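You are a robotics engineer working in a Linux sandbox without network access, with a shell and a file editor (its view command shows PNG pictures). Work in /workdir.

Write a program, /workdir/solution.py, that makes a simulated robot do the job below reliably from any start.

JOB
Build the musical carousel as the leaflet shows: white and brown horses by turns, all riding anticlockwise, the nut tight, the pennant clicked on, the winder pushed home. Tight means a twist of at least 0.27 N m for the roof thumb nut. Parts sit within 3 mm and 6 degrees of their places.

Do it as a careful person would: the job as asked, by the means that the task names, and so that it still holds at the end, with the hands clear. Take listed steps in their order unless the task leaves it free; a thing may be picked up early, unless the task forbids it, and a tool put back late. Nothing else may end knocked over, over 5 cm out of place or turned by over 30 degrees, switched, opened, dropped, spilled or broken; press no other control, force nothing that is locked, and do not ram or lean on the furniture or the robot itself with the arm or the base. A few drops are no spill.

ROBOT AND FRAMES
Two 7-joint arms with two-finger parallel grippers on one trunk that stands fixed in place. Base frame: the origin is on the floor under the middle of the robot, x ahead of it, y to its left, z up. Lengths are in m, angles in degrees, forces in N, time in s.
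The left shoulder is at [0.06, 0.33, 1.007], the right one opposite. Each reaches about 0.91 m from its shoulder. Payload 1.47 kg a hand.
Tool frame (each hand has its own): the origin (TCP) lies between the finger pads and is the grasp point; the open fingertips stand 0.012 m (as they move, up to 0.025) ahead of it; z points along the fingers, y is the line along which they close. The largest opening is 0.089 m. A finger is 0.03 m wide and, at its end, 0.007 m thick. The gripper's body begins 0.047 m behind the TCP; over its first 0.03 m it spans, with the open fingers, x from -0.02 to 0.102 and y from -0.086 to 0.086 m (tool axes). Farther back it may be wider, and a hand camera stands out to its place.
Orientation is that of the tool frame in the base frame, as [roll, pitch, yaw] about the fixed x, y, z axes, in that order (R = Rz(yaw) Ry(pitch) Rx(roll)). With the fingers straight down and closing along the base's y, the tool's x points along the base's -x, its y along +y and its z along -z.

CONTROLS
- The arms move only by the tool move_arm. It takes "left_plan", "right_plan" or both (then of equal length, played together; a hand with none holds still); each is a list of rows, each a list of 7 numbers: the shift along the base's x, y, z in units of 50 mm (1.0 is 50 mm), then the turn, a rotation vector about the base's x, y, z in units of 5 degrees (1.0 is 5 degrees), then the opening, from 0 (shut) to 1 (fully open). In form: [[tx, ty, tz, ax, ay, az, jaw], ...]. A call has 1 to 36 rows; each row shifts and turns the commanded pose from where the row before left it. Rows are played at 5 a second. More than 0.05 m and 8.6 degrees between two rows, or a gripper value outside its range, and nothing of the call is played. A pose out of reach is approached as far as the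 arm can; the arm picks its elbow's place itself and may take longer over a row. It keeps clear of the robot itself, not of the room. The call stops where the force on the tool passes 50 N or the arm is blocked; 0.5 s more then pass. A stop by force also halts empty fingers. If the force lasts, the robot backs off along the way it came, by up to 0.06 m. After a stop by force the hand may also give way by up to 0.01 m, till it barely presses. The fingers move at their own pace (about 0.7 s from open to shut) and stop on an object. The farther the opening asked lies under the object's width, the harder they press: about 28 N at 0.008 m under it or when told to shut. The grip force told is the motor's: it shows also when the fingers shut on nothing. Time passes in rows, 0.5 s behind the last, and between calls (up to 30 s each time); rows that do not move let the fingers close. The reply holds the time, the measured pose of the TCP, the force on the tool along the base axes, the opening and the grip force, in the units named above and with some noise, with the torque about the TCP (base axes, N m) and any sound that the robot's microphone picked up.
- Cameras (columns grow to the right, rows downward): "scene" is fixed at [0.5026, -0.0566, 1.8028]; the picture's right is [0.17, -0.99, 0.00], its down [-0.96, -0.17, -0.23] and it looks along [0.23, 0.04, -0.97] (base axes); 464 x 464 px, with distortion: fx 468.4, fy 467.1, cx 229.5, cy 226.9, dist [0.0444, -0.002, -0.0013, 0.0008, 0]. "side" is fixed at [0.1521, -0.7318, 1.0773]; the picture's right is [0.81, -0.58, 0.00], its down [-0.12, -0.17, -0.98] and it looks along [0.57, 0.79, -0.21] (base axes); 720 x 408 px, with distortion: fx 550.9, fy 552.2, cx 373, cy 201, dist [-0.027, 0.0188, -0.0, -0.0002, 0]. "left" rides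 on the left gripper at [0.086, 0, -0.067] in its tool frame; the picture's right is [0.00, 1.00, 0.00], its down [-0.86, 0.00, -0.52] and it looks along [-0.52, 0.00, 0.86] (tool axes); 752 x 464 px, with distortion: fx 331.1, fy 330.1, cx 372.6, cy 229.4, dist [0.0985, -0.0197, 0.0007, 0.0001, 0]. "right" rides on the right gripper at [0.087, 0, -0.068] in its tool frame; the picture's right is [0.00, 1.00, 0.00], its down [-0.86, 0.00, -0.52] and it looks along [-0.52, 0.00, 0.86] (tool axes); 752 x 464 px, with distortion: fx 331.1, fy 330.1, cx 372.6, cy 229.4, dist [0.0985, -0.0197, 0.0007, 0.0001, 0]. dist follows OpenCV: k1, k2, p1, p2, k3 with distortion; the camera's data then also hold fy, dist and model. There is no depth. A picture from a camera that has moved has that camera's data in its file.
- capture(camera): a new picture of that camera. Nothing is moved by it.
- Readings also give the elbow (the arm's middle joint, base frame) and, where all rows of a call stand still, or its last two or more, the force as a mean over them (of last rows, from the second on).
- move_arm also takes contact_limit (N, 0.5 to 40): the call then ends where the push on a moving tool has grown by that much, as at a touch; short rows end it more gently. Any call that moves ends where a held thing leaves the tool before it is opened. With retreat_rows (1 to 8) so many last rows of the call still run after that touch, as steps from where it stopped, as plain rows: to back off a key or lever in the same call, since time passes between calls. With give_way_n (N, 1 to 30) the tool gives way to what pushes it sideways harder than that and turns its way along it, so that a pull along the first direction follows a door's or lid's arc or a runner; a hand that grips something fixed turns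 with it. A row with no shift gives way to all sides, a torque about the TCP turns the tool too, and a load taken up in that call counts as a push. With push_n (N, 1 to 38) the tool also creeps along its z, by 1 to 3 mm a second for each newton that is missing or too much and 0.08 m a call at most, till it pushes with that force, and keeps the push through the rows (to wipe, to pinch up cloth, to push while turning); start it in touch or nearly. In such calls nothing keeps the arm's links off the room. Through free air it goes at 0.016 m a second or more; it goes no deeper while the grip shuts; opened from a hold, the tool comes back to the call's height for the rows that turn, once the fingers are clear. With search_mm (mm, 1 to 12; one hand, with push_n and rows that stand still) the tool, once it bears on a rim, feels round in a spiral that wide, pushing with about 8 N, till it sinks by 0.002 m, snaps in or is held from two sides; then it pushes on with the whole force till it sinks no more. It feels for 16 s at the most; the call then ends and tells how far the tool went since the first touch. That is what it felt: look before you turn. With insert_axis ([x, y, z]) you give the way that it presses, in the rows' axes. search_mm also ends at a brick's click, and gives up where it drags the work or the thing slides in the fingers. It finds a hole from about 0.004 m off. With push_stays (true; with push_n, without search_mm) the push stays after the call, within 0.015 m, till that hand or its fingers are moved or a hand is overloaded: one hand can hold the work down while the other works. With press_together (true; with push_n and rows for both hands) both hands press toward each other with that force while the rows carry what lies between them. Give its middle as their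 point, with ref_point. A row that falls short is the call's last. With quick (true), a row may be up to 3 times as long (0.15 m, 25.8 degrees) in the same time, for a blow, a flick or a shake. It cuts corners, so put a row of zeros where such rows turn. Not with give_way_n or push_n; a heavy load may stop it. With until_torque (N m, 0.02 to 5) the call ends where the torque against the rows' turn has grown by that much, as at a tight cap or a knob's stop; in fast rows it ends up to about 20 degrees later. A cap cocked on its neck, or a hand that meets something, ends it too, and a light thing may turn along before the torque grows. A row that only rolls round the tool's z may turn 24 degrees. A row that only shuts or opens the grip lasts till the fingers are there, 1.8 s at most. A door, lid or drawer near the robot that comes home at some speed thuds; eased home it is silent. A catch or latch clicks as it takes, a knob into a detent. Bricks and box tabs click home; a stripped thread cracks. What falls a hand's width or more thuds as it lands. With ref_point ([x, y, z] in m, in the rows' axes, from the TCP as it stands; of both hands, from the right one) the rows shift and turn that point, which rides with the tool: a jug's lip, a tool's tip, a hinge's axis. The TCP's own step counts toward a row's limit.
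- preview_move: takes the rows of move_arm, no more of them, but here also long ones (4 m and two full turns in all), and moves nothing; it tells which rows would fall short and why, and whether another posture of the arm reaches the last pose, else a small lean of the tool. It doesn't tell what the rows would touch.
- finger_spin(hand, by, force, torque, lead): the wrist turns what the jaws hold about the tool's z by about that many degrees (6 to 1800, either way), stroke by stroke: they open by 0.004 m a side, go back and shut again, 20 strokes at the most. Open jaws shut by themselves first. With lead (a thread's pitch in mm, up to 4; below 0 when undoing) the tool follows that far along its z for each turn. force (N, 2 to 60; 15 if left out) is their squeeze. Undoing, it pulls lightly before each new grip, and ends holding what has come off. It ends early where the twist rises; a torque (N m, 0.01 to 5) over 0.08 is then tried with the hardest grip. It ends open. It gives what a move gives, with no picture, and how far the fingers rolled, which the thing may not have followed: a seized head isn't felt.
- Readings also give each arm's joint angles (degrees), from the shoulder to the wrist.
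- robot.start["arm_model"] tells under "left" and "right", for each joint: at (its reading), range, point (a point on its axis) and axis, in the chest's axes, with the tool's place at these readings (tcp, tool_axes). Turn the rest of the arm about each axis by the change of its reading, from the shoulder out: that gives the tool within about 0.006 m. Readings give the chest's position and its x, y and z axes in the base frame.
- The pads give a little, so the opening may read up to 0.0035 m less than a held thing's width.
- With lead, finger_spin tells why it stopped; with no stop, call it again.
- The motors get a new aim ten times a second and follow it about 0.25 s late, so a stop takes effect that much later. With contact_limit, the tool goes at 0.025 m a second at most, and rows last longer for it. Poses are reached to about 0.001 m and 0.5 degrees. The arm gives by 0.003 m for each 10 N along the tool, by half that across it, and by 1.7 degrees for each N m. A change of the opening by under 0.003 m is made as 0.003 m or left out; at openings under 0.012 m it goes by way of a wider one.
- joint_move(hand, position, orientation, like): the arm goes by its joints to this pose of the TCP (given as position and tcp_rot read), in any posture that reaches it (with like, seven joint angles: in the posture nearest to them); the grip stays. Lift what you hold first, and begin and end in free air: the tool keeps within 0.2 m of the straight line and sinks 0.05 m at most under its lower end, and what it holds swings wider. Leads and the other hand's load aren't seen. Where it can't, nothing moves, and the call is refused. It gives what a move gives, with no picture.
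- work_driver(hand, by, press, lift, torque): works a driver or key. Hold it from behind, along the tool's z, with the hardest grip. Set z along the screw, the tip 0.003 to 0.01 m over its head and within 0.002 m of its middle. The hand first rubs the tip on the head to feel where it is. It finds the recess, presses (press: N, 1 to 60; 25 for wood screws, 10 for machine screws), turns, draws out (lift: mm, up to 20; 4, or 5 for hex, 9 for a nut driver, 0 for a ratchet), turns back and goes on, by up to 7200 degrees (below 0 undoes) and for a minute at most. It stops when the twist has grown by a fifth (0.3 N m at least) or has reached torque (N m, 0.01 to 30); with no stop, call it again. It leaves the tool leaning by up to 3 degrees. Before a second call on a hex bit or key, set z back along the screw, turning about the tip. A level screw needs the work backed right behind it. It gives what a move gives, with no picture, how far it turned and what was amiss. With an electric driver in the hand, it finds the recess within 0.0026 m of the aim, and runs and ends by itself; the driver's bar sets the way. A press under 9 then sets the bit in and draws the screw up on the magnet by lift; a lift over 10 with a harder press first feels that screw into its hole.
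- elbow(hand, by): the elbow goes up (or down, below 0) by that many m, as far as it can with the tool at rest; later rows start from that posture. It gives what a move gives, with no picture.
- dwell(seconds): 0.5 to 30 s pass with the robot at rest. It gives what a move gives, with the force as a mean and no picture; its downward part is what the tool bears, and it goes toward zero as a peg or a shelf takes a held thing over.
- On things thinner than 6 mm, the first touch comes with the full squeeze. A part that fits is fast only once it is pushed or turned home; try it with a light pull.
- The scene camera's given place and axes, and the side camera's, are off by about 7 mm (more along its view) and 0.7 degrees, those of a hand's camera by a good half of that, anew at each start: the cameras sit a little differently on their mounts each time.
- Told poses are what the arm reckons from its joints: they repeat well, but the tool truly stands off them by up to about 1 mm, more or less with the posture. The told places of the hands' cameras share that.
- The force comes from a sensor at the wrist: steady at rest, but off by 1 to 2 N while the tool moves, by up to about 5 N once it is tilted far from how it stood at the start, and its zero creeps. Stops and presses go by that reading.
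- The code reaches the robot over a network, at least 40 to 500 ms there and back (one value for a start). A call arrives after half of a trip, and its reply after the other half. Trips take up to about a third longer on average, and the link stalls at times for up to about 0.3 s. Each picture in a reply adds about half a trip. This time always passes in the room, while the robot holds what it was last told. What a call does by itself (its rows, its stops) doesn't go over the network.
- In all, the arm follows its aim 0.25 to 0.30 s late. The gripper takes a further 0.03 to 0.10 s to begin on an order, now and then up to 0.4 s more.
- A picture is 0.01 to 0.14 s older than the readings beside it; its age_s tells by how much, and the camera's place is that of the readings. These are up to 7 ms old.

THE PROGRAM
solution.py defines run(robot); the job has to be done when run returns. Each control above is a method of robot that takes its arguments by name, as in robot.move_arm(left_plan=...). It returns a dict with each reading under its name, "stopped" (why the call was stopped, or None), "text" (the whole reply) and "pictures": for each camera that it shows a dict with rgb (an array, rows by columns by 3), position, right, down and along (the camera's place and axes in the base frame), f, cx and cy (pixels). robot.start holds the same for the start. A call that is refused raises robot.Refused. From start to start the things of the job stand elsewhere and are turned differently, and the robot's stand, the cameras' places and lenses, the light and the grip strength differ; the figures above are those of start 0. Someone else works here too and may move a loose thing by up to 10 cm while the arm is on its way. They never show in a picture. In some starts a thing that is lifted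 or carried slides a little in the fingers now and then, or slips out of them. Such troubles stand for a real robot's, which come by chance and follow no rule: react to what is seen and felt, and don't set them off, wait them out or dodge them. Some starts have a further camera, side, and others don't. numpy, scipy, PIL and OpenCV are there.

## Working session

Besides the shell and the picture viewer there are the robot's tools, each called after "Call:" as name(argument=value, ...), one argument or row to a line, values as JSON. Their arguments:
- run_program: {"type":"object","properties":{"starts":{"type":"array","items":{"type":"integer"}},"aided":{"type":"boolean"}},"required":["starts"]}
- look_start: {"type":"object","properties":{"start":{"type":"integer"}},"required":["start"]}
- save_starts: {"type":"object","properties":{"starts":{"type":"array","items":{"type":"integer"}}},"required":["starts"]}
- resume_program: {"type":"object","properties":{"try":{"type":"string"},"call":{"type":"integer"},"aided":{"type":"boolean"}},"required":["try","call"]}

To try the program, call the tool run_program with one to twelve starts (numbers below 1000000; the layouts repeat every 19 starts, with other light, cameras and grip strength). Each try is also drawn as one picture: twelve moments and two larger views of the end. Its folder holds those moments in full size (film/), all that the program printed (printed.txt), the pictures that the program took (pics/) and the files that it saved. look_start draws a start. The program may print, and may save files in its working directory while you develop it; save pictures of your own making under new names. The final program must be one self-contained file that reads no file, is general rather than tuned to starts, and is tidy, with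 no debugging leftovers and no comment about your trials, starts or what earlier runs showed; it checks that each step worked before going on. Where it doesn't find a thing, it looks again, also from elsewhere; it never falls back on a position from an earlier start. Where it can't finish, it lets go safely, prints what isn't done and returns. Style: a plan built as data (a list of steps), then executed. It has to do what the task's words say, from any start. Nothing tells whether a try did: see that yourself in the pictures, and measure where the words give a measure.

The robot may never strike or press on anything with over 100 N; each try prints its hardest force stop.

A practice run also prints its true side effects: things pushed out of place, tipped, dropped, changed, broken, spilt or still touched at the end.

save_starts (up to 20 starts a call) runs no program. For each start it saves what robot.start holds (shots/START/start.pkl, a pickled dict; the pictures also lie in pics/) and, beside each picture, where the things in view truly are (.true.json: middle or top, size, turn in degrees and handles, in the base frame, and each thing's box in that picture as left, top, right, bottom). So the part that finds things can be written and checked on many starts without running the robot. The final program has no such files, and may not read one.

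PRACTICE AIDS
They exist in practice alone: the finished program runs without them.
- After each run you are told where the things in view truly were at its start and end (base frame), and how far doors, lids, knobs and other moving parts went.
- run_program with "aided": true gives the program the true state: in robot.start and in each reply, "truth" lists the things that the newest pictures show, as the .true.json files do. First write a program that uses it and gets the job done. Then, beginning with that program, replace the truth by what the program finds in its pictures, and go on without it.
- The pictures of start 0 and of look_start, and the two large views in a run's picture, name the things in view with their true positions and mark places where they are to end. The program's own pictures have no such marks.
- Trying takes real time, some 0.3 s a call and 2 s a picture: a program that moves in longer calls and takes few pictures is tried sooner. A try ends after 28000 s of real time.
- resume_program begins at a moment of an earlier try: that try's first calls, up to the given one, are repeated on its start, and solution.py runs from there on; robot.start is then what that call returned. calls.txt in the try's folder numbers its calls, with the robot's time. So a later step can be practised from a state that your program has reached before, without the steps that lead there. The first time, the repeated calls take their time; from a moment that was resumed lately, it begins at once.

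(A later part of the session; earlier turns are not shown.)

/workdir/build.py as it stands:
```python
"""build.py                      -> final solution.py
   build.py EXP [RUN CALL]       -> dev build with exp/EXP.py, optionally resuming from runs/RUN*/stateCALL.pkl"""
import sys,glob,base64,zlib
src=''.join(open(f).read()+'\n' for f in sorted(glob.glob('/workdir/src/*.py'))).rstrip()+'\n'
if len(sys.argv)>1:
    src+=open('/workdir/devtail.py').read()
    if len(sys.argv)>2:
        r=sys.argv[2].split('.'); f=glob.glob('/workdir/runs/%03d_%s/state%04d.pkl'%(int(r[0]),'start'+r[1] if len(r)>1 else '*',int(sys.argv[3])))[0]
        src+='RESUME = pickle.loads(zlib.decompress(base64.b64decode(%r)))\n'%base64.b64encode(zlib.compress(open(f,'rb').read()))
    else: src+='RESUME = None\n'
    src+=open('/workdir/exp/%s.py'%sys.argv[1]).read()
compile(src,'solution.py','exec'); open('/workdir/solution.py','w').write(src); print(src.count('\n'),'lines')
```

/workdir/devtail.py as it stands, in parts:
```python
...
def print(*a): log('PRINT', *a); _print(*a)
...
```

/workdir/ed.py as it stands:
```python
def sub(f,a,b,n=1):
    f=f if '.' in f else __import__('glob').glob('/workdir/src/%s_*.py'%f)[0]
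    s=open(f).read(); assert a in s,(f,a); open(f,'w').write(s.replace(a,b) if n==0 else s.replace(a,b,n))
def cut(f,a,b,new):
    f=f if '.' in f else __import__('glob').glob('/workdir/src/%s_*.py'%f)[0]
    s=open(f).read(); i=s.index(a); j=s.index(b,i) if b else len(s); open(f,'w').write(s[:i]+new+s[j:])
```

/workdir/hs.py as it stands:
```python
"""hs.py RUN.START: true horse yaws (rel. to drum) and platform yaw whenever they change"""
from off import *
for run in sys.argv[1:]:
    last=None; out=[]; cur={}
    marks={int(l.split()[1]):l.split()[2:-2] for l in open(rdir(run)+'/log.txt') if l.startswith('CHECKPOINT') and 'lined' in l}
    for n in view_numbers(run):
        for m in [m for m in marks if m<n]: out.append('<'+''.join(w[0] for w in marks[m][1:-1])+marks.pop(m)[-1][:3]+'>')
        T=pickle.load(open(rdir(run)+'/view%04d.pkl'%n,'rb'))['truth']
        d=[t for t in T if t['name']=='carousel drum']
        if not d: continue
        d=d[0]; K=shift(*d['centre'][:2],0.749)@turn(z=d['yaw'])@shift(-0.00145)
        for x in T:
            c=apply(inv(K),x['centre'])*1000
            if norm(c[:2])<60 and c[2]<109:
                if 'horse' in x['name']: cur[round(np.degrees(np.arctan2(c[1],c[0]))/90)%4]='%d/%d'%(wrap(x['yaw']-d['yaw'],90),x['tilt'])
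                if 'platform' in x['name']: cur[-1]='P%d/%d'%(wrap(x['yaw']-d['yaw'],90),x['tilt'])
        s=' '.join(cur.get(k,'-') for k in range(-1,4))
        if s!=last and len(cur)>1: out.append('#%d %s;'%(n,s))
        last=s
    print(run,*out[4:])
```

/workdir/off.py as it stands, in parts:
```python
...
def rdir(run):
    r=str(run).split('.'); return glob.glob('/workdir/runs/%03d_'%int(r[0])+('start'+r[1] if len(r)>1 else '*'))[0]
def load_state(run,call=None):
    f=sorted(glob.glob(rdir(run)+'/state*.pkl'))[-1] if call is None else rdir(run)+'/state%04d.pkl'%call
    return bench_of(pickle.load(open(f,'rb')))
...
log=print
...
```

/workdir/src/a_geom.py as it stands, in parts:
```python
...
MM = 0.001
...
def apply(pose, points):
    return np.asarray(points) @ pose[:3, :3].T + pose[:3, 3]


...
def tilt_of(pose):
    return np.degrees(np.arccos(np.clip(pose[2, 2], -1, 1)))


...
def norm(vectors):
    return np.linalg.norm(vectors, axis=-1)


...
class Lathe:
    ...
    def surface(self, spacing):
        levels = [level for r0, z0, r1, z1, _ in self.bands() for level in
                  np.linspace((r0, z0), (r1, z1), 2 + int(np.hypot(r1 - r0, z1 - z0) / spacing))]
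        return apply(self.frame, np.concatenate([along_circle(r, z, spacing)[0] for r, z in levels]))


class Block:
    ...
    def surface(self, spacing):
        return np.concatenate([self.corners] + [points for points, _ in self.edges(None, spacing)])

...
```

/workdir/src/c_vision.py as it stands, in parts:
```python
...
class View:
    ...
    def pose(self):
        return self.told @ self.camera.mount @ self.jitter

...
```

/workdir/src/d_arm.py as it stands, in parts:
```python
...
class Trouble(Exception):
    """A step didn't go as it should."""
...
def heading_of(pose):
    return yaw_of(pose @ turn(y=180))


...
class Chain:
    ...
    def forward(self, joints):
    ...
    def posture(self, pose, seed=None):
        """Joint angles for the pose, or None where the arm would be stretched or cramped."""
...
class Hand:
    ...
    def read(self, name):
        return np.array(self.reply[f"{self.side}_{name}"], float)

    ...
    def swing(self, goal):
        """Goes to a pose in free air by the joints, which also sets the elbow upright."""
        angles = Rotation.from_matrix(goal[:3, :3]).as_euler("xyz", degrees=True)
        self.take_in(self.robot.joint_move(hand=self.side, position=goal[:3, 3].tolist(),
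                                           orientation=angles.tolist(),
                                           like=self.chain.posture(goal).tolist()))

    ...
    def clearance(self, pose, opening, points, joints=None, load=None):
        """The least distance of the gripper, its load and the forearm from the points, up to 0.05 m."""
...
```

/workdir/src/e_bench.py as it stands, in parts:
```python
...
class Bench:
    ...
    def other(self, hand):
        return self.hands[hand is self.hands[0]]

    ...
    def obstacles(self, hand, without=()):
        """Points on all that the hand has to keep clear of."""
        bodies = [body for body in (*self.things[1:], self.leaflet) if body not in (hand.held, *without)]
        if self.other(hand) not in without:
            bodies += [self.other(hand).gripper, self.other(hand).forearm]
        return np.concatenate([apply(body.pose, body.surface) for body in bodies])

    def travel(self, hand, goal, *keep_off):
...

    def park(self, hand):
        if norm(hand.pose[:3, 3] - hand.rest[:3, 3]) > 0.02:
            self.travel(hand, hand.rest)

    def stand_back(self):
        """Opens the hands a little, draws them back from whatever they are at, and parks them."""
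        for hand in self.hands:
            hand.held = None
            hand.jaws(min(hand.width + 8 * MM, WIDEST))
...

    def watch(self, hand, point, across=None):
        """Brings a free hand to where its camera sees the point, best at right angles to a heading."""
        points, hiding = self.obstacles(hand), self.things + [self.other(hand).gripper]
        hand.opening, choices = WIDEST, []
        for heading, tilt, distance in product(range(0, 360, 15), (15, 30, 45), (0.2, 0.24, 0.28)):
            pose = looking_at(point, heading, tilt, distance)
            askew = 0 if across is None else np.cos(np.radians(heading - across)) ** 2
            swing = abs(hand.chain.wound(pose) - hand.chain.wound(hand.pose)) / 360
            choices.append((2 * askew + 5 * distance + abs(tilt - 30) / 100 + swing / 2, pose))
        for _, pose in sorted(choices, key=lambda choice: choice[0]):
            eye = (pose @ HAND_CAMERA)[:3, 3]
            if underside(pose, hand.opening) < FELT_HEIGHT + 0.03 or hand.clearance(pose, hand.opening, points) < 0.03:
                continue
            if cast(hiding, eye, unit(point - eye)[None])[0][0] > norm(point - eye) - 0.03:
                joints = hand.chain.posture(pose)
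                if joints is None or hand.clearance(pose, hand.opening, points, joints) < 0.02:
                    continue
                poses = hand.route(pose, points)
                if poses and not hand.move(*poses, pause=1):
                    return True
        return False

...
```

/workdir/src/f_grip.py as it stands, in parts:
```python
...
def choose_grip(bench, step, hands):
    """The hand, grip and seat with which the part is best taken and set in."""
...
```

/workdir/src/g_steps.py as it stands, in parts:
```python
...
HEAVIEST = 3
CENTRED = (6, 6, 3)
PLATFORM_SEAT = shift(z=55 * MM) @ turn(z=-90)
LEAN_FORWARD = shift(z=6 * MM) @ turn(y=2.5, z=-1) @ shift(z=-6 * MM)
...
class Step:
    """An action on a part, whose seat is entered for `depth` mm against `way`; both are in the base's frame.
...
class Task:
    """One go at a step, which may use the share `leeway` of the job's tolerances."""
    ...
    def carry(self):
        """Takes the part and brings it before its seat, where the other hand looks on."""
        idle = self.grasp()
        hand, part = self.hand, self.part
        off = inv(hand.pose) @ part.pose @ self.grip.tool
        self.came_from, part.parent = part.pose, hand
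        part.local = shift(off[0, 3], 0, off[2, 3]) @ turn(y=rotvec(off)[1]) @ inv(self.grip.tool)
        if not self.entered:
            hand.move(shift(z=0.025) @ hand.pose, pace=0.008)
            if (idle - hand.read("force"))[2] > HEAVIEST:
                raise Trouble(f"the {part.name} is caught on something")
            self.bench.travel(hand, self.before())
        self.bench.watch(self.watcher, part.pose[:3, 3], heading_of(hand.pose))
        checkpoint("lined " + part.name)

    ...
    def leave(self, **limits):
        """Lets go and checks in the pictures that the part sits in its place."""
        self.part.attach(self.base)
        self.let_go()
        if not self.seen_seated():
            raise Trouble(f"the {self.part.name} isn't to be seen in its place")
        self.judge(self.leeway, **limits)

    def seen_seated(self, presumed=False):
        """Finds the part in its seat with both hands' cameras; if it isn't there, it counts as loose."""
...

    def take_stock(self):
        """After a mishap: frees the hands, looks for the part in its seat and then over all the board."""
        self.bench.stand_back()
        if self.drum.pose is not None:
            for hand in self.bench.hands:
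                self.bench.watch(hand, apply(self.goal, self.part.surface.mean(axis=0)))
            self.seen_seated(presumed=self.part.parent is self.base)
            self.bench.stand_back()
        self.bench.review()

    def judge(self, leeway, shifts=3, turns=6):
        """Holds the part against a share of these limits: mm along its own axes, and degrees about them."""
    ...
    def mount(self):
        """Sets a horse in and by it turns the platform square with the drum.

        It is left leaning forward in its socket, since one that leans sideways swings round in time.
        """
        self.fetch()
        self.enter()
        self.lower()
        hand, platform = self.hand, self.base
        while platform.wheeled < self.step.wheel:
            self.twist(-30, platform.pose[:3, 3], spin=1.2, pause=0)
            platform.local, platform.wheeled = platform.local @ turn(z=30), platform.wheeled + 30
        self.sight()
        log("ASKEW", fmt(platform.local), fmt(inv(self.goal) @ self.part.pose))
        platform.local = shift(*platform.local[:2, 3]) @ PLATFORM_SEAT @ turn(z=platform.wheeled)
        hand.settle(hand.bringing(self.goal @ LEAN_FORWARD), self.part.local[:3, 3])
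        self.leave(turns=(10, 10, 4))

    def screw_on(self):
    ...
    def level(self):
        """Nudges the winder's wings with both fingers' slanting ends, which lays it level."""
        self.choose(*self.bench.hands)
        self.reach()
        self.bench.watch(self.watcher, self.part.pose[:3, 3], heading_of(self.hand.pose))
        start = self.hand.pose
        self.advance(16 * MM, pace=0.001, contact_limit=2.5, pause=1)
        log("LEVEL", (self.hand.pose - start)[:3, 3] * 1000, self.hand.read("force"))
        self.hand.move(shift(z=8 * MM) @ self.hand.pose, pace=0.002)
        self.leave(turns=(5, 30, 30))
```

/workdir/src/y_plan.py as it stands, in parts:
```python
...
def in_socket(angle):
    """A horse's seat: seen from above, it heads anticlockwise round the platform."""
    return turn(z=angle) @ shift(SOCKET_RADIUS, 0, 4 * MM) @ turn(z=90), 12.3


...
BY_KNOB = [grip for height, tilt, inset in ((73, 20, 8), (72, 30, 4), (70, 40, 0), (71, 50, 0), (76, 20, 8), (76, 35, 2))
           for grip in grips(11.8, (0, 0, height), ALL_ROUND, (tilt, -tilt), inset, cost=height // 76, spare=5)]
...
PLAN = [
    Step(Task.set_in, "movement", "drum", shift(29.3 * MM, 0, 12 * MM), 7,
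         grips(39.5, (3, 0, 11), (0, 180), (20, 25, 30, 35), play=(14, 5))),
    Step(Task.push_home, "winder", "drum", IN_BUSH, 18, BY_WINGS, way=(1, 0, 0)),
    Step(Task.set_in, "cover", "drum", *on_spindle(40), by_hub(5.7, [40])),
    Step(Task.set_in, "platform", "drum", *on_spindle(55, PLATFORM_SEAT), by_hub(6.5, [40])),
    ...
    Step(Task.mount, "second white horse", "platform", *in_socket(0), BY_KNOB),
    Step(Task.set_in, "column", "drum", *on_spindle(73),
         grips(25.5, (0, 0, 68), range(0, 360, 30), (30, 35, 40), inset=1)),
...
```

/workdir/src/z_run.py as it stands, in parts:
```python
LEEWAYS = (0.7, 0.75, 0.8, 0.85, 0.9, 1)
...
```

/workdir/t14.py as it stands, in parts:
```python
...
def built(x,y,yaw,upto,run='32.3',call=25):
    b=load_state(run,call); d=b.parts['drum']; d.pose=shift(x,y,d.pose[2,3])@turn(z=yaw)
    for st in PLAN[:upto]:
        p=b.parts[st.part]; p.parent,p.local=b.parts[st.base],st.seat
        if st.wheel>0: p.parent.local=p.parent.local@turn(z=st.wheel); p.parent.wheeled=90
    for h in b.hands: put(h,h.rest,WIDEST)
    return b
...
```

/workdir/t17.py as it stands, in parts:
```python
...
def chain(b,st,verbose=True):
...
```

```bash
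cd /workdir && python hs.py 37.55 | cut -c1-1500; awk '/^STEP/{p=($0 ~ /horse/)} p && /^(STEP|LEFT)/' runs/037_start55/log.txt | sed 's/ dru .*//; s/\(tilt [0-9]*\) \[.*/\1/'
```

```text
37.55 <fbhor> #181 P0/3 0/0 - - -; #188 P0/3 -1/5 - - -; <sbhor> #211 P-2/0 -1/5 -5/3 - 0/2; #216 P1/0 -1/5 -3/3 - 0/2; <fwhor> #227 P1/0 -1/5 -3/3 - 0/3; #234 P0/3 -1/5 -3/6 2/0 -1/6; #241 P0/0 -1/5 -4/3 2/3 -1/1; <swhor> #256 P0/0 -1/5 -4/3 2/3 -1/0; #265 P1/3 0/0 -3/6 2/3 -1/6; #270 P2/0 -1/3 -2/3 4/0 0/3; <swhor> #282 P2/0 -1/3 -2/3 4/0 1/3; #286 P2/0 2/0 -2/3 4/3 0/3; #291 P1/0 -1/3 -3/3 3/3 -1/3; <col> #316 P1/0 -1/3 -4/3 2/3 -1/3; <roo> <nut> #488 P0/0 -2/3 -6/3 1/3 -3/3; #521 P1/0 -1/3 -5/3 2/3 -2/0; <pen> <win>
STEP mount the first brown horse right heading -150 tilt 20
LEFT first brown horse [-0.19 0.21 0.16 | 1.58 2.55 yaw -1.50]
STEP mount the second brown horse right heading -30 tilt 30
LEFT second brown horse [-0.01 0.20 -0.11 | 0.24 2.09 yaw -0.67]
STEP mount the first white horse right heading -30 tilt 40
LEFT first white horse [-0.49 -0.79 0.12 | -1.85 2.76 yaw 1.56]
STEP mount the second white horse right heading -150 tilt 20
LEFT second white horse [-0.16 -0.05 -0.15 | 0.72 2.88 yaw -2.65]
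STEP mount the second white horse left heading 30 tilt 50
LEFT second white horse [-0.14 -0.18 0.07 | 0.29 2.45 yaw -0.97]
```

```bash
cd /workdir && python - <<'E'
from ed import *
sub('e','''            self.travel(hand, hand.rest)

    def stand_back''','''            self.travel(hand, hand.rest)
            if norm(hand.read("elbow") - hand.chain.forward(hand.chain.posture(hand.rest))[1][3]) > 0.1:
                with suppress(self.robot.Refused):
                    hand.swing(hand.rest)

    def stand_back''')
sub('e','''    def park(self, hand):
''','''    def park(self, hand):
        """Brings the hand to its resting place, and the elbow upright if it has strayed."""
''')
sub('g','''    def take_stock(self):''','''    def inspect(self):
        """Looks for the part in its seat from two sides."""
        for hand in self.bench.hands:
            self.bench.watch(hand, apply(self.goal, self.part.surface.mean(axis=0)))
        return self.seen_seated(presumed=self.part.parent is self.base)

    def take_stock(self):''')
sub('g','''            for hand in self.bench.hands:
                self.bench.watch(hand, apply(self.goal, self.part.surface.mean(axis=0)))
            self.seen_seated(presumed=self.part.parent is self.base)
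''','''            self.inspect()
''')
sub('g','''        self.leave(turns=(10, 10, 4))
''','''        self.leave(turns=RIDING)

    def straighten(self):
        """Mounts a horse anew if it has swung round while the others were mounted."""
        if not self.inspect():
            raise Trouble(f"the {self.part.name} has left its socket")
        try:
            self.judge(self.leeway, turns=RIDING)
        except Shortfall:
            self.mount()
''')
sub('g','CENTRED = (6, 6, 3)\n','CENTRED, RIDING = (6, 6, 3), (10, 10, 4)\n')
sub('e','''    def watch(self, hand, point, across=None):
        """Brings a free hand to where its camera sees the point, best at right angles to a heading."""''','''    def watch(self, hand, point):
        """Brings a free hand to where its camera sees the point, best at right angles to the other hand's."""''')
sub('e','askew = 0 if across is None else np.cos(np.radians(heading - across)) ** 2','askew = np.cos(np.radians(heading - heading_of(self.other(hand).pose))) ** 2')
sub('g',', heading_of(hand.pose))',')')
sub('g',', heading_of(self.hand.pose))',')')
sub('y','''    Step(Task.set_in, "column"''','''    Step(Task.straighten, "first brown horse", "platform", *in_socket(90), BY_KNOB),
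    Step(Task.straighten, "second brown horse", "platform", *in_socket(270), BY_KNOB),
    Step(Task.straighten, "first white horse", "platform", *in_socket(180), BY_KNOB),
    Step(Task.straighten, "second white horse", "platform", *in_socket(0), BY_KNOB),
    Step(Task.set_in, "column"''')
E
grep -n "watch(" src/*.py; cat > /tmp/p.py <<'E'
import sys; sys.path.insert(0,'/workdir')
from t14 import *
for x,y,yaw in ((0.70,-0.018,-92),(0.715,0.018,-89),(0.71,0,-90),(0.72,0,-90)):
    b=built(x,y,yaw,8); out=[]
    for st in PLAN[8:12]:
        try: h,g,s=choose_grip(b,st,b.hands); p=b.parts[st.part]; out.append('%s h%.0f t%.0f c%.1f'%(h.side[0],heading_of(g.tool),180-tilt_of(g.tool),h.clearance(p.pose@g.tool,g.wide,b.obstacles(h,[p,b.other(h)]))/MM))
        except Trouble: out.append('NONE')
    print(x,y,yaw,out)
E
python /tmp/p.py
```

```text
src/e_bench.py:68:    def watch(self, hand, point):
src/g_steps.py:189:        self.bench.watch(self.watcher, part.pose[:3, 3])
src/g_steps.py:241:            self.bench.watch(hand, apply(self.goal, self.part.surface.mean(axis=0)))
src/g_steps.py:493:        self.bench.watch(self.watcher, self.part.pose[:3, 3])
0.7 -0.018 -92 ['r h0 t50 c7.8', 'r h40 t50 c11.0', 'r h150 t50 c12.8', 'l h30 t50 c12.8']
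0.715 0.018 -89 ['l h0 t50 c7.8', 'l h140 t50 c11.0', 'r h150 t50 c12.8', 'l h30 t50 c12.8']
0.71 0 -90 ['l h0 t50 c7.8', 'l h140 t50 c11.0', 'r h150 t50 c12.8', 'l h30 t50 c12.8']
0.72 0 -90 ['l h-170 t50 c4.3', 'l h140 t50 c11.0', 'r h150 t50 c12.8', 'l h30 t50 c12.8']
```

```bash
cd /workdir && cat exp/full.py; cat > exp/force.py <<'E'
_straighten = Task.straighten
def straighten(self):
    forced = int(self.bench.hands[0].camera.mount[0, 3] * 1e7) % 2
    if forced and self.leeway == LEEWAYS[0] and 'brown' in self.part.name:
        log('FORCED'); self.inspect(); return self.mount()
    log('CHECK', self.part.name); _straighten(self)
for st in PLAN:
    if st.action is _straighten: st.action = straighten
E
cat exp/full.py >> exp/force.py; python build.py force; mkdir -p old/src_038; cp src/*.py old/src_038/
cat > /tmp/p.py <<'E'
import sys; sys.path.insert(0,'/workdir')
from off import *
for run in ('37.51','37.61','36.42'):
    out=[]
    for f in sorted(glob.glob(rdir(run)+'/state*.pkl'))[::2]:
        b=load_state(run,int(f[-8:-4]))
        for h in b.hands:
            if norm((h.pose-h.rest)[:3,3])<0.02: out.append('%s%d'%(h.side[0],1000*norm(h.read("elbow") - h.chain.forward(h.chain.posture(h.rest))[1][3])))
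    print(run,*out)
E
python /tmp/p.py
```

```text
_run = run
@guarded
def run(robot):
    spy = begin(robot)
    if RESUME:
        Bench.survey = lambda self: None
        PLAN[:] = PLAN[len(PLAN) - RESUME['bench']['left']:]
    _run(spy); log('END cpu %.0f' % time.process_time())
2198 lines
37.51 l7 r6 l6
37.61 l6 r5 r1 l208 r56 r108 r115 r114
36.42 l7 r5 r71 l60 l41 l2
```

```bash
cd /workdir && python - <<'E'
from ed import *
sub('e','[1][3]) > 0.1:','[1][3]) > 0.05:')
E
python build.py force; cp src/*.py old/src_038/
```

```text
2198 lines
```

Call:
run_program(
  starts=[64,65,66,67,68,69,70,71,72,73,74,75],
  aided=true,
)

```text
start 64: the program ran to its end; ended at 1269 s after 640 calls; force stops 0; side effects: none; picture: runs/038_start64/film.png
truly, at the start (base frame, m): carousel drum middle [0.71, -0.002, 0.854], turned -90.0 degrees; music movement middle [0.585, 0.165, 0.762], turned -90.0 degrees; drum cover middle [0.78, 0.28, 0.756], turned -90.0 degrees; carousel platform middle [0.62, 0.283, 0.758], turned -90.0 degrees; white carousel horse middle [0.581, -0.137, 0.797], turned -90.0 degrees; brown carousel horse middle [0.581, -0.227, 0.797], turned -90.0 degrees; white carousel horse middle [0.581, -0.317, 0.797], turned -90.0 degrees; brown carousel horse middle [0.646, -0.182, 0.797], turned -90.0 degrees; mirror column middle [0.645, -0.285, 0.792], turned -90.0 degrees; carousel roof middle [0.77, -0.275, 0.769], turned -90.0 degrees; carousel winder middle [0.66, 0.164, 0.764], turned -90.0 degrees; roof thumb nut middle [0.58, 0.09, 0.761], turned -90.0 degrees; carousel pennant middle [0.58, -0.047, 0.768], turned -90.0 degrees
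truly, at the end (base frame, m): carousel drum middle [0.713, 0.002, 0.854], turned -91.0 degrees; music movement middle [0.713, -0.026, 0.774], turned -91.0 degrees; drum cover middle [0.713, 0.003, 0.796], turned -91.0 degrees; carousel platform middle [0.713, 0.004, 0.813], turned -91.0 degrees; white carousel horse middle [0.714, -0.042, 0.856], turned -2.0 degrees; brown carousel horse middle [0.668, 0.003, 0.856], turned -92.0 degrees; white carousel horse middle [0.712, 0.047, 0.856], turned -179.0 degrees; brown carousel horse middle [0.758, 0.005, 0.856], turned 88.0 degrees; mirror column middle [0.713, 0.004, 0.865], turned -91.0 degrees; carousel roof middle [0.713, 0.004, 0.928], turned -91.0 degrees; carousel winder middle [0.712, -0.07, 0.773], turned -91.0 degrees; roof thumb nut middle [0.713, 0.004, 0.961], turned -80.0 degrees; carousel pennant middle [0.713, -0.003, 0.985], turned -92.0 degrees
The carousel is built.

start 65: the program ran to its end; ended at 1740 s after 735 calls; force stops 0; side effects: none; picture: runs/038_start65/film.png
truly, at the start (base frame, m): carousel drum middle [0.712, -0.008, 0.854], turned -90.0 degrees; music movement middle [0.587, 0.158, 0.762], turned -90.0 degrees; drum cover middle [0.781, 0.274, 0.756], turned -90.0 degrees; carousel platform middle [0.621, 0.276, 0.758], turned -90.0 degrees; white carousel horse middle [0.584, -0.144, 0.797], turned -90.0 degrees; brown carousel horse middle [0.584, -0.234, 0.797], turned -90.0 degrees; white carousel horse middle [0.584, -0.324, 0.797], turned -90.0 degrees; brown carousel horse middle [0.649, -0.189, 0.797], turned -90.0 degrees; mirror column middle [0.648, -0.292, 0.792], turned -90.0 degrees; carousel roof middle [0.773, -0.281, 0.769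], turned -90.0 degrees; carousel winder middle [0.662, 0.158, 0.764], turned -90.0 degrees; roof thumb nut middle [0.582, 0.083, 0.761], turned -90.0 degrees; carousel pennant middle [0.582, -0.053, 0.768], turned -90.0 degrees; carousel project board middle [0.712, -0.006, 0.751], turned -90.0 degrees
truly, at the end (base frame, m): carousel drum middle [0.715, -0.004, 0.854], turned -90.0 degrees; music movement middle [0.715, -0.033, 0.774], turned -91.0 degrees; drum cover middle [0.715, -0.003, 0.796], turned -90.0 degrees; carousel platform middle [0.715, -0.003, 0.813], turned -91.0 degrees; white carousel horse middle [0.716, -0.048, 0.856], turned -1.0 degrees; brown carousel horse middle [0.671, -0.004, 0.856], turned -92.0 degrees; white carousel horse middle [0.714, 0.04, 0.856], turned -180.0 degrees; brown carousel horse middle [0.76, -0.002, 0.856], turned 86.0 degrees; mirror column middle [0.715, -0.003, 0.865], turned -91.0 degrees; carousel roof middle [0.715, -0.003, 0.928], turned -91.0 degrees; carousel winder middle [0.714, -0.076, 0.773], turned -90.0 degrees; roof thumb nut middle [0.715, -0.003, 0.961], turned -82.0 degrees; carousel pennant middle [0.714, -0.01, 0.985], turned -94.0 degrees
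Once more, since the movement isn't where it was.
Once more, since the second white horse sits 0.4 mm and 4.2 degrees off.
The carousel is built.

start 66: the program ran to its end; ended at 1827 s after 850 calls; force stops 0; side effects: none; picture: runs/038_start66/film.png
truly, at the start (base frame, m): carousel drum middle [0.706, -0.008, 0.854], turned -92.0 degrees; music movement middle [0.587, 0.162, 0.762], turned -92.0 degrees; drum cover middle [0.785, 0.271, 0.756], turned -92.0 degrees; carousel platform middle [0.625, 0.279, 0.758], turned -92.0 degrees; white carousel horse middle [0.574, -0.14, 0.797], turned -92.0 degrees; brown carousel horse middle [0.571, -0.23, 0.797], turned -92.0 degrees; white carousel horse middle [0.568, -0.32, 0.797], turned -92.0 degrees; brown carousel horse middle [0.637, -0.187, 0.797], turned -92.0 degrees; mirror column middle [0.633, -0.289, 0.792], turned -92.0 degrees; carousel roof middle [0.758, -0.283, 0.769], turned -92.0 degrees; carousel winder middle [0.662, 0.159, 0.764], turned -92.0 degrees; roof thumb nut middle [0.579, 0.087, 0.761], turned -92.0 degrees; carousel pennant middle [0.575, -0.049, 0.768], turned -92.0 degrees; carousel project board middle [0.706, -0.007, 0.751], turned -92.0 degrees
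truly, at the end (base frame, m): carousel drum middle [0.706, -0.003, 0.854], turned -93.0 degrees; music movement middle [0.705, -0.032, 0.774], turned -93.0 degrees; drum cover middle [0.706, -0.002, 0.796], turned -92.0 degrees; carousel platform middle [0.706, -0.002, 0.813], turned -93.0 degrees; white carousel horse middle [0.826, 0.312, 0.755], turned -72.0 degrees; brown carousel horse middle [0.661, 0.0, 0.856], turned -93.0 degrees; white carousel horse middle [0.706, 0.042, 0.856], turned 178.0 degrees; brown carousel horse middle [0.75, -0.003, 0.856], turned 87.0 degrees; mirror column middle [0.633, -0.289, 0.792], turned -92.0 degrees; carousel roof middle [0.758, -0.283, 0.769], turned -92.0 degrees; carousel winder middle [0.702, -0.076, 0.772], turned -93.0 degrees; roof thumb nut middle [0.579, 0.087, 0.761], turned -92.0 degrees; carousel pennant middle [0.575, -0.049, 0.768], turned -92.0 degrees
Once more, since the second white horse slipped out of the fingers.
Once more, since no hand can take the second white horse as it lies.
Once more, since no hand can take the second white horse as it lies.
Once more, since no hand can take the second white horse as it lies.
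Once more, since no hand can take the second white horse as it lies.
Once more, since the second white horse is caught on something.
Stopped, since the second white horse is caught on something.
Not done: mount the second white horse, straighten the first brown horse, straighten the second brown horse, straighten the first white horse, straighten the second white horse, set in the column, set in the roof, screw on the nut, tighten the nut, set in the pennant, click on the pennant, push home the winder, level the winder.

start 67: the program ran to its end; ended at 1531 s after 659 calls; force stops 0; side effects: none; picture: runs/038_start67/film.png
truly, at the start (base frame, m): carousel drum middle [0.708, 0.017, 0.854], turned -90.0 degrees; music movement middle [0.581, 0.182, 0.762], turned -90.0 degrees; drum cover middle [0.775, 0.299, 0.756], turned -90.0 degrees; carousel platform middle [0.615, 0.301, 0.758], turned -90.0 degrees; white carousel horse middle [0.58, -0.12, 0.797], turned -90.0 degrees; brown carousel horse middle [0.581, -0.21, 0.797], turned -90.0 degrees; white carousel horse middle [0.582, -0.3, 0.797], turned -90.0 degrees; brown carousel horse middle [0.646, -0.164, 0.797], turned -90.0 degrees; mirror column middle [0.645, -0.267, 0.792], turned -90.0 degrees; carousel roof middle [0.77, -0.256, 0.769], turned -90.0 degrees; carousel winder middle [0.656, 0.183, 0.764], turned -90.0 degrees; roof thumb nut middle [0.577, 0.107, 0.761], turned -90.0 degrees; carousel pennant middle [0.578, -0.029, 0.768], turned -90.0 degrees; carousel project board middle [0.708, 0.019, 0.751], turned -90.0 degrees
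truly, at the end (base frame, m): carousel drum middle [0.71, 0.02, 0.854], turned -90.0 degrees; music movement middle [0.71, -0.009, 0.774], turned -90.0 degrees; drum cover middle [0.709, 0.021, 0.796], turned -90.0 degrees; carousel platform middle [0.709, 0.021, 0.813], turned -89.0 degrees; white carousel horse middle [0.707, 0.065, 0.856], turned -180.0 degrees; brown carousel horse middle [0.752, 0.022, 0.856], turned 89.0 degrees; white carousel horse middle [0.713, -0.024, 0.856], turned -1.0 degrees; brown carousel horse middle [0.663, 0.018, 0.856], turned -90.0 degrees; mirror column middle [0.71, 0.021, 0.865], turned -90.0 degrees; carousel roof middle [0.71, 0.021, 0.928], turned -90.0 degrees; carousel winder middle [0.71, -0.052, 0.773], turned -90.0 degrees; roof thumb nut middle [0.71, 0.021, 0.961], turned -86.0 degrees; carousel pennant middle [0.71, 0.014, 0.985], turned -88.0 degrees
Once more, since the first brown horse sits 1.6 mm and 5.5 degrees off.
Once more, since the second white horse slipped out of the fingers.
The carousel is built.

start 68: the program ran to its end; ended at 2354 s after 598 calls; force stops 0; side effects: none; picture: runs/038_start68/film.png
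truly, at the start (base frame, m): carousel drum middle [0.71, -0.002, 0.854], turned -90.0 degrees; music movement middle [0.585, 0.165, 0.762], turned -90.0 degrees; drum cover middle [0.78, 0.28, 0.756], turned -90.0 degrees; carousel platform middle [0.62, 0.283, 0.758], turned -90.0 degrees; white carousel horse middle [0.581, -0.137, 0.797], turned -90.0 degrees; brown carousel horse middle [0.582, -0.227, 0.797], turned -90.0 degrees; white carousel horse middle [0.581, -0.317, 0.797], turned -90.0 degrees; brown carousel horse middle [0.646, -0.182, 0.797], turned -90.0 degrees; mirror column middle [0.645, -0.285, 0.792], turned -90.0 degrees; carousel roof middle [0.77, -0.275, 0.769], turned -90.0 degrees; carousel winder middle [0.66, 0.165, 0.764], turned -90.0 degrees; roof thumb nut middle [0.58, 0.09, 0.761], turned -90.0 degrees; carousel pennant middle [0.58, -0.047, 0.768], turned -90.0 degrees; carousel project board middle [0.71, 0.0, 0.751], turned -90.0 degrees
truly, at the end (base frame, m): carousel drum middle [0.704, -0.005, 0.854], turned -91.0 degrees; music movement middle [0.707, -0.034, 0.781], turned -89.0 degrees; drum cover middle [0.78, 0.28, 0.756], turned -90.0 degrees; carousel platform middle [0.62, 0.283, 0.758], turned -90.0 degrees; white carousel horse middle [0.583, -0.138, 0.797], turned -90.0 degrees; brown carousel horse middle [0.583, -0.228, 0.797], turned -90.0 degrees; white carousel horse middle [0.583, -0.318, 0.797], turned -90.0 degrees; brown carousel horse middle [0.648, -0.184, 0.797], turned -90.0 degrees; mirror column middle [0.645, -0.285, 0.792], turned -90.0 degrees; carousel roof middle [0.77, -0.275, 0.769], turned -90.0 degrees; carousel winder middle [0.66, 0.165, 0.764], turned -90.0 degrees; roof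 thumb nut middle [0.58, 0.09, 0.761], turned -90.0 degrees; carousel pennant middle [0.58, -0.047, 0.768], turned -90.0 degrees
Once more, since the movement doesn't find its way in.
Once more, since the movement is not to be found.
Once more, since the movement is not to be found.
Once more, since the movement is not to be found.
Once more, since the movement is not to be found.
Once more, since the movement is not to be found.
Stopped, since the movement is not to be found.
Not done: set in the movement, push home the winder, set in the cover, set in the platform, mount the first brown horse, mount the second brown horse, mount the first white horse, mount the second white horse, straighten the first brown horse, straighten the second brown horse, straighten the first white horse, straighten the second white horse, set in the column, set in the roof, screw on the nut, tighten the nut, set in the pennant, click on the pennant, push home the winder, level the winder.

start 69: the program ran to its end; ended at 1909 s after 779 calls; force stops 0; side effects: none; picture: runs/038_start69/film.png
truly, at the start (base frame, m): carousel drum middle [0.709, 0.016, 0.854], turned -90.0 degrees; music movement middle [0.584, 0.183, 0.762], turned -90.0 degrees; drum cover middle [0.779, 0.298, 0.756], turned -90.0 degrees; carousel platform middle [0.619, 0.301, 0.758], turned -90.0 degrees; white carousel horse middle [0.581, -0.12, 0.797], turned -90.0 degrees; brown carousel horse middle [0.581, -0.21, 0.797], turned -90.0 degrees; white carousel horse middle [0.581, -0.3, 0.797], turned -90.0 degrees; brown carousel horse middle [0.646, -0.164, 0.797], turned -90.0 degrees; mirror column middle [0.645, -0.267, 0.792], turned -90.0 degrees; carousel roof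 middle [0.77, -0.257, 0.769], turned -90.0 degrees; carousel winder middle [0.659, 0.182, 0.764], turned -90.0 degrees; roof thumb nut middle [0.579, 0.108, 0.761], turned -90.0 degrees; carousel pennant middle [0.579, -0.029, 0.768], turned -90.0 degrees
truly, at the end (base frame, m): carousel drum middle [0.715, 0.019, 0.854], turned -90.0 degrees; music movement middle [0.715, -0.01, 0.774], turned -90.0 degrees; drum cover middle [0.715, 0.02, 0.796], turned -105.0 degrees; carousel platform middle [0.714, 0.02, 0.813], turned -90.0 degrees; white carousel horse middle [0.717, -0.025, 0.856], turned -1.0 degrees; brown carousel horse middle [0.669, 0.018, 0.856], turned -90.0 degrees; white carousel horse middle [0.713, 0.064, 0.856], turned -179.0 degrees; brown carousel horse middle [0.761, 0.022, 0.856], turned 88.0 degrees; mirror column middle [0.714, 0.02, 0.865], turned -89.0 degrees; carousel roof middle [0.715, 0.02, 0.928], turned -90.0 degrees; carousel winder middle [0.715, -0.053, 0.773], turned -90.0 degrees; roof thumb nut middle [0.715, 0.021, 0.961], turned -79.0 degrees; carousel pennant middle [0.714, 0.014, 0.985], turned -91.0 degrees
Once more, since the cover isn't where it was.
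Once more, since the cover slipped out of the fingers.
Once more, since the cover sticks short of its seat.
Once more, since the left hand fell short of its aim.
The carousel is built.

start 70: the program ran to its end; ended at 1184 s after 597 calls; force stops 0; side effects: none; picture: runs/038_start70/film.png
truly, at the start (base frame, m): carousel drum middle [0.71, -0.002, 0.854], turned -90.0 degrees; music movement middle [0.585, 0.165, 0.762], turned -90.0 degrees; drum cover middle [0.78, 0.28, 0.756], turned -90.0 degrees; carousel platform middle [0.62, 0.283, 0.758], turned -90.0 degrees; white carousel horse middle [0.581, -0.137, 0.797], turned -90.0 degrees; brown carousel horse middle [0.581, -0.227, 0.797], turned -90.0 degrees; white carousel horse middle [0.581, -0.317, 0.797], turned -90.0 degrees; brown carousel horse middle [0.646, -0.182, 0.797], turned -90.0 degrees; mirror column middle [0.645, -0.285, 0.792], turned -90.0 degrees; carousel roof middle [0.77, -0.275, 0.769], turned -90.0 degrees; carousel winder middle [0.66, 0.164, 0.764], turned -90.0 degrees; roof thumb nut middle [0.58, 0.09, 0.761], turned -90.0 degrees; carousel pennant middle [0.58, -0.047, 0.768], turned -90.0 degrees; carousel project board middle [0.71, 0.0, 0.751], turned -90.0 degrees
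truly, at the end (base frame, m): carousel drum middle [0.716, 0.003, 0.854], turned -93.0 degrees; music movement middle [0.715, -0.026, 0.774], turned -93.0 degrees; drum cover middle [0.715, 0.004, 0.796], turned -93.0 degrees; carousel platform middle [0.715, 0.004, 0.813], turned -91.0 degrees; white carousel horse middle [0.716, -0.041, 0.856], turned -4.0 degrees; brown carousel horse middle [0.762, 0.005, 0.856], turned 88.0 degrees; white carousel horse middle [0.715, 0.048, 0.856], turned -178.0 degrees; brown carousel horse middle [0.671, 0.003, 0.856], turned -91.0 degrees; mirror column middle [0.716, 0.004, 0.865], turned -93.0 degrees; carousel roof middle [0.716, 0.004, 0.928], turned -92.0 degrees; carousel winder middle [0.712, -0.069, 0.773], turned -93.0 degrees; roof thumb nut middle [0.716, 0.004, 0.961], turned -84.0 degrees; carousel pennant middle [0.715, -0.002, 0.985], turned -92.0 degrees
The carousel is built.

start 71: the program ran to its end; ended at 1163 s after 581 calls; force stops 0; side effects: none; picture: runs/038_start71/film.png
truly, at the start (base frame, m): carousel drum middle [0.71, 0.014, 0.854], turned -91.0 degrees; music movement middle [0.588, 0.183, 0.762], turned -91.0 degrees; drum cover middle [0.785, 0.294, 0.756], turned -91.0 degrees; carousel platform middle [0.625, 0.3, 0.758], turned -91.0 degrees; white carousel horse middle [0.579, -0.12, 0.797], turned -91.0 degrees; brown carousel horse middle [0.577, -0.21, 0.797], turned -91.0 degrees; white carousel horse middle [0.575, -0.3, 0.797], turned -91.0 degrees; brown carousel horse middle [0.643, -0.166, 0.797], turned -91.0 degrees; mirror column middle [0.64, -0.268, 0.792], turned -91.0 degrees; carousel roof middle [0.765, -0.261, 0.769], turned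 -91.0 degrees; carousel winder middle [0.663, 0.181, 0.764], turned -91.0 degrees; roof thumb nut middle [0.582, 0.108, 0.761], turned -91.0 degrees; carousel pennant middle [0.579, -0.029, 0.768], turned -91.0 degrees; carousel project board middle [0.71, 0.015, 0.751], turned -91.0 degrees
truly, at the end (base frame, m): carousel drum middle [0.713, 0.016, 0.854], turned -93.0 degrees; music movement middle [0.712, -0.012, 0.774], turned -94.0 degrees; drum cover middle [0.713, 0.017, 0.796], turned -93.0 degrees; carousel platform middle [0.713, 0.017, 0.813], turned -92.0 degrees; white carousel horse middle [0.713, -0.028, 0.856], turned -4.0 degrees; brown carousel horse middle [0.759, 0.018, 0.856], turned 85.0 degrees; white carousel horse middle [0.713, 0.062, 0.856], turned 177.0 degrees; brown carousel horse middle [0.667, 0.018, 0.856], turned -92.0 degrees; mirror column middle [0.713, 0.017, 0.865], turned -93.0 degrees; carousel roof middle [0.713, 0.017, 0.928], turned -93.0 degrees; carousel winder middle [0.709, -0.056, 0.773], turned -93.0 degrees; roof thumb nut middle [0.713, 0.017, 0.961], turned -86.0 degrees; carousel pennant middle [0.713, 0.011, 0.985], turned -93.0 degrees
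The carousel is built.

start 72: the program ran to its end; ended at 1339 s after 671 calls; force stops 0; side effects: none; picture: runs/038_start72/film.png
truly, at the start (base frame, m): carousel drum middle [0.705, -0.013, 0.854], turned -92.0 degrees; music movement middle [0.585, 0.157, 0.762], turned -92.0 degrees; drum cover middle [0.783, 0.266, 0.756], turned -92.0 degrees; carousel platform middle [0.624, 0.274, 0.758], turned -92.0 degrees; white carousel horse middle [0.572, -0.145, 0.797], turned -92.0 degrees; brown carousel horse middle [0.57, -0.235, 0.797], turned -92.0 degrees; white carousel horse middle [0.567, -0.325, 0.797], turned -92.0 degrees; brown carousel horse middle [0.636, -0.192, 0.797], turned -92.0 degrees; mirror column middle [0.631, -0.294, 0.792], turned -92.0 degrees; carousel roof middle [0.757, -0.288, 0.769], turned -92.0 degrees; carousel winder middle [0.66, 0.155, 0.764], turned -92.0 degrees; roof thumb nut middle [0.578, 0.082, 0.761], turned -92.0 degrees; carousel pennant middle [0.574, -0.054, 0.768], turned -92.0 degrees; carousel project board middle [0.705, -0.011, 0.751], turned -92.0 degrees
truly, at the end (base frame, m): carousel drum middle [0.707, -0.01, 0.854], turned -93.0 degrees; music movement middle [0.706, -0.039, 0.774], turned -94.0 degrees; drum cover middle [0.707, -0.009, 0.796], turned -93.0 degrees; carousel platform middle [0.707, -0.009, 0.813], turned -93.0 degrees; white carousel horse middle [0.709, 0.036, 0.856], turned 176.0 degrees; brown carousel horse middle [0.752, -0.009, 0.856], turned 84.0 degrees; white carousel horse middle [0.706, -0.055, 0.856], turned -4.0 degrees; brown carousel horse middle [0.661, -0.008, 0.856], turned -95.0 degrees; mirror column middle [0.707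, -0.009, 0.865], turned -93.0 degrees; carousel roof middle [0.707, -0.009, 0.928], turned -93.0 degrees; carousel winder middle [0.704, -0.082, 0.773], turned -93.0 degrees; roof thumb nut middle [0.707, -0.009, 0.961], turned -85.0 degrees; carousel pennant middle [0.707, -0.016, 0.985], turned -93.0 degrees
Once more, since the second white horse sits 0.3 mm and 4.2 degrees off.
The carousel is built.

start 73: the program ran to its end; ended at 1576 s after 730 calls; force stops 0; side effects: none; picture: runs/038_start73/film.png
truly, at the start (base frame, m): carousel drum middle [0.714, 0.016, 0.854], turned -90.0 degrees; music movement middle [0.59, 0.183, 0.762], turned -90.0 degrees; drum cover middle [0.785, 0.297, 0.756], turned -90.0 degrees; carousel platform middle [0.625, 0.301, 0.758], turned -90.0 degrees; white carousel horse middle [0.586, -0.12, 0.797], turned -90.0 degrees; brown carousel horse middle [0.586, -0.21, 0.797], turned -90.0 degrees; white carousel horse middle [0.585, -0.3, 0.797], turned -90.0 degrees; brown carousel horse middle [0.65, -0.165, 0.797], turned -90.0 degrees; mirror column middle [0.649, -0.268, 0.792], turned -90.0 degrees; carousel roof middle [0.774, -0.258, 0.769], turned -90.0 degrees; carousel winder middle [0.665, 0.182, 0.764], turned -90.0 degrees; roof thumb nut middle [0.584, 0.108, 0.761], turned -90.0 degrees; carousel pennant middle [0.584, -0.029, 0.768], turned -90.0 degrees; carousel project board middle [0.714, 0.017, 0.751], turned -90.0 degrees
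truly, at the end (base frame, m): carousel drum middle [0.719, 0.02, 0.854], turned -96.0 degrees; music movement middle [0.716, -0.008, 0.774], turned -96.0 degrees; drum cover middle [0.719, 0.021, 0.796], turned -95.0 degrees; carousel platform middle [0.718, 0.022, 0.813], turned -94.0 degrees; white carousel horse middle [0.717, -0.022, 0.856], turned -7.0 degrees; brown carousel horse middle [0.763, 0.02, 0.856], turned 85.0 degrees; white carousel horse middle [0.722, 0.066, 0.856], turned 175.0 degrees; brown carousel horse middle [0.672, 0.023, 0.856], turned -95.0 degrees; mirror column middle [0.719, 0.021, 0.865], turned -95.0 degrees; carousel roof middle [0.719, 0.022, 0.928], turned -96.0 degrees; carousel winder middle [0.711, -0.051, 0.773], turned -96.0 degrees; roof thumb nut middle [0.719, 0.022, 0.961], turned -78.0 degrees; carousel pennant middle [0.718, 0.015, 0.985], turned -95.0 degrees
Once more, since the first brown horse sits 0.4 mm and 4.1 degrees off.
Once more, since the first white horse sits 0.2 mm and 4.0 degrees off.
Once more, since the roof sits 0.5 mm and 5.1 degrees off.
Once more, since the fingers didn't get hold of the winder.
The carousel is built.

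start 74: the program ran to its end; ended at 2709 s after 785 calls; force stops 0; side effects: mc horse0 on the floor; picture: runs/038_start74/film.png
truly, at the start (base frame, m): carousel drum middle [0.701, 0.003, 0.854], turned -92.0 degrees; music movement middle [0.58, 0.173, 0.762], turned -92.0 degrees; drum cover middle [0.778, 0.282, 0.756], turned -92.0 degrees; carousel platform middle [0.618, 0.29, 0.758], turned -92.0 degrees; white carousel horse middle [0.569, -0.129, 0.797], turned -92.0 degrees; brown carousel horse middle [0.566, -0.219, 0.797], turned -92.0 degrees; white carousel horse middle [0.564, -0.309, 0.797], turned -92.0 degrees; brown carousel horse middle [0.632, -0.176, 0.797], turned -92.0 degrees; mirror column middle [0.628, -0.279, 0.792], turned -92.0 degrees; carousel roof middle [0.753, -0.272, 0.769], turned -92.0 degrees; carousel winder middle [0.655, 0.17, 0.764], turned -92.0 degrees; roof thumb nut middle [0.573, 0.098, 0.761], turned -92.0 degrees; carousel pennant middle [0.57, -0.039, 0.768], turned -92.0 degrees
truly, at the end (base frame, m): carousel drum middle [0.701, 0.005, 0.854], turned -91.0 degrees; music movement middle [0.7, -0.024, 0.774], turned -92.0 degrees; drum cover middle [0.701, 0.006, 0.796], turned -90.0 degrees; carousel platform middle [0.701, 0.006, 0.813], turned -92.0 degrees; white carousel horse middle [0.629, -0.312, 0.006], turned -177.0 degrees; brown carousel horse middle [0.656, 0.008, 0.856], turned -93.0 degrees; white carousel horse middle [0.7, 0.051, 0.856], turned -180.0 degrees; brown carousel horse middle [0.746, 0.004, 0.856], turned 88.0 degrees; mirror column middle [0.628, -0.279, 0.792], turned -92.0 degrees; carousel roof middle [0.753, -0.272, 0.769], turned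 -92.0 degrees; carousel winder middle [0.699, -0.067, 0.773], turned -91.0 degrees; roof thumb nut middle [0.573, 0.098, 0.761], turned -92.0 degrees; carousel pennant middle [0.57, -0.039, 0.768], turned -92.0 degrees
Once more, since the cover isn't where it was.
Once more, since the cover slipped out of the fingers.
Once more, since the cover slipped out of the fingers.
Once more, since the second white horse slipped out of the fingers.
Once more, since the second white horse is not to be found.
Once more, since the second white horse is not to be found.
Once more, since the second white horse is not to be found.
Once more, since the second white horse is not to be found.
Once more, since the second white horse is not to be found.
Stopped, since the second white horse isn't where it was.
Not done: mount the second white horse, straighten the first brown horse, straighten the second brown horse, straighten the first white horse, straighten the second white horse, set in the column, set in the roof, screw on the nut, tighten the nut, set in the pennant, click on the pennant, push home the winder, level the winder.

start 75: the program ran to its end; ended at 1313 s after 638 calls; force stops 0; side effects: none; picture: runs/038_start75/film.png
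truly, at the start (base frame, m): carousel drum middle [0.704, 0.007, 0.854], turned -91.0 degrees; music movement middle [0.583, 0.176, 0.762], turned -91.0 degrees; drum cover middle [0.781, 0.287, 0.756], turned -91.0 degrees; carousel platform middle [0.621, 0.294, 0.758], turned -91.0 degrees; white carousel horse middle [0.573, -0.126, 0.797], turned -91.0 degrees; brown carousel horse middle [0.571, -0.216, 0.797], turned -91.0 degrees; white carousel horse middle [0.568, -0.306, 0.797], turned -91.0 degrees; brown carousel horse middle [0.636, -0.172, 0.797], turned -91.0 degrees; mirror column middle [0.633, -0.275, 0.792], turned -91.0 degrees; carousel roof middle [0.758, -0.268, 0.769], turned -91.0 degrees; carousel winder middle [0.658, 0.174, 0.764], turned -91.0 degrees; roof thumb nut middle [0.576, 0.102, 0.761], turned -91.0 degrees; carousel pennant middle [0.573, -0.035, 0.768], turned -91.0 degrees; carousel project board middle [0.704, 0.009, 0.751], turned -91.0 degrees
truly, at the end (base frame, m): carousel drum middle [0.706, 0.009, 0.854], turned -93.0 degrees; music movement middle [0.705, -0.02, 0.774], turned -94.0 degrees; drum cover middle [0.707, 0.01, 0.796], turned -95.0 degrees; carousel platform middle [0.706, 0.01, 0.813], turned -93.0 degrees; white carousel horse middle [0.706, -0.035, 0.856], turned -4.0 degrees; brown carousel horse middle [0.66, 0.01, 0.856], turned -95.0 degrees; white carousel horse middle [0.706, 0.054, 0.856], turned 179.0 degrees; brown carousel horse middle [0.753, 0.009, 0.856], turned 86.0 degrees; mirror column middle [0.707, 0.01, 0.865], turned -93.0 degrees; carousel roof middle [0.707, 0.01, 0.928], turned -93.0 degrees; carousel winder middle [0.703, -0.063, 0.773], turned -93.0 degrees; roof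 thumb nut middle [0.706, 0.01, 0.961], turned -79.0 degrees; carousel pennant middle [0.706, 0.003, 0.985], turned -94.0 degrees
Once more, since the fingers didn't get hold of the cover.
The carousel is built.
```

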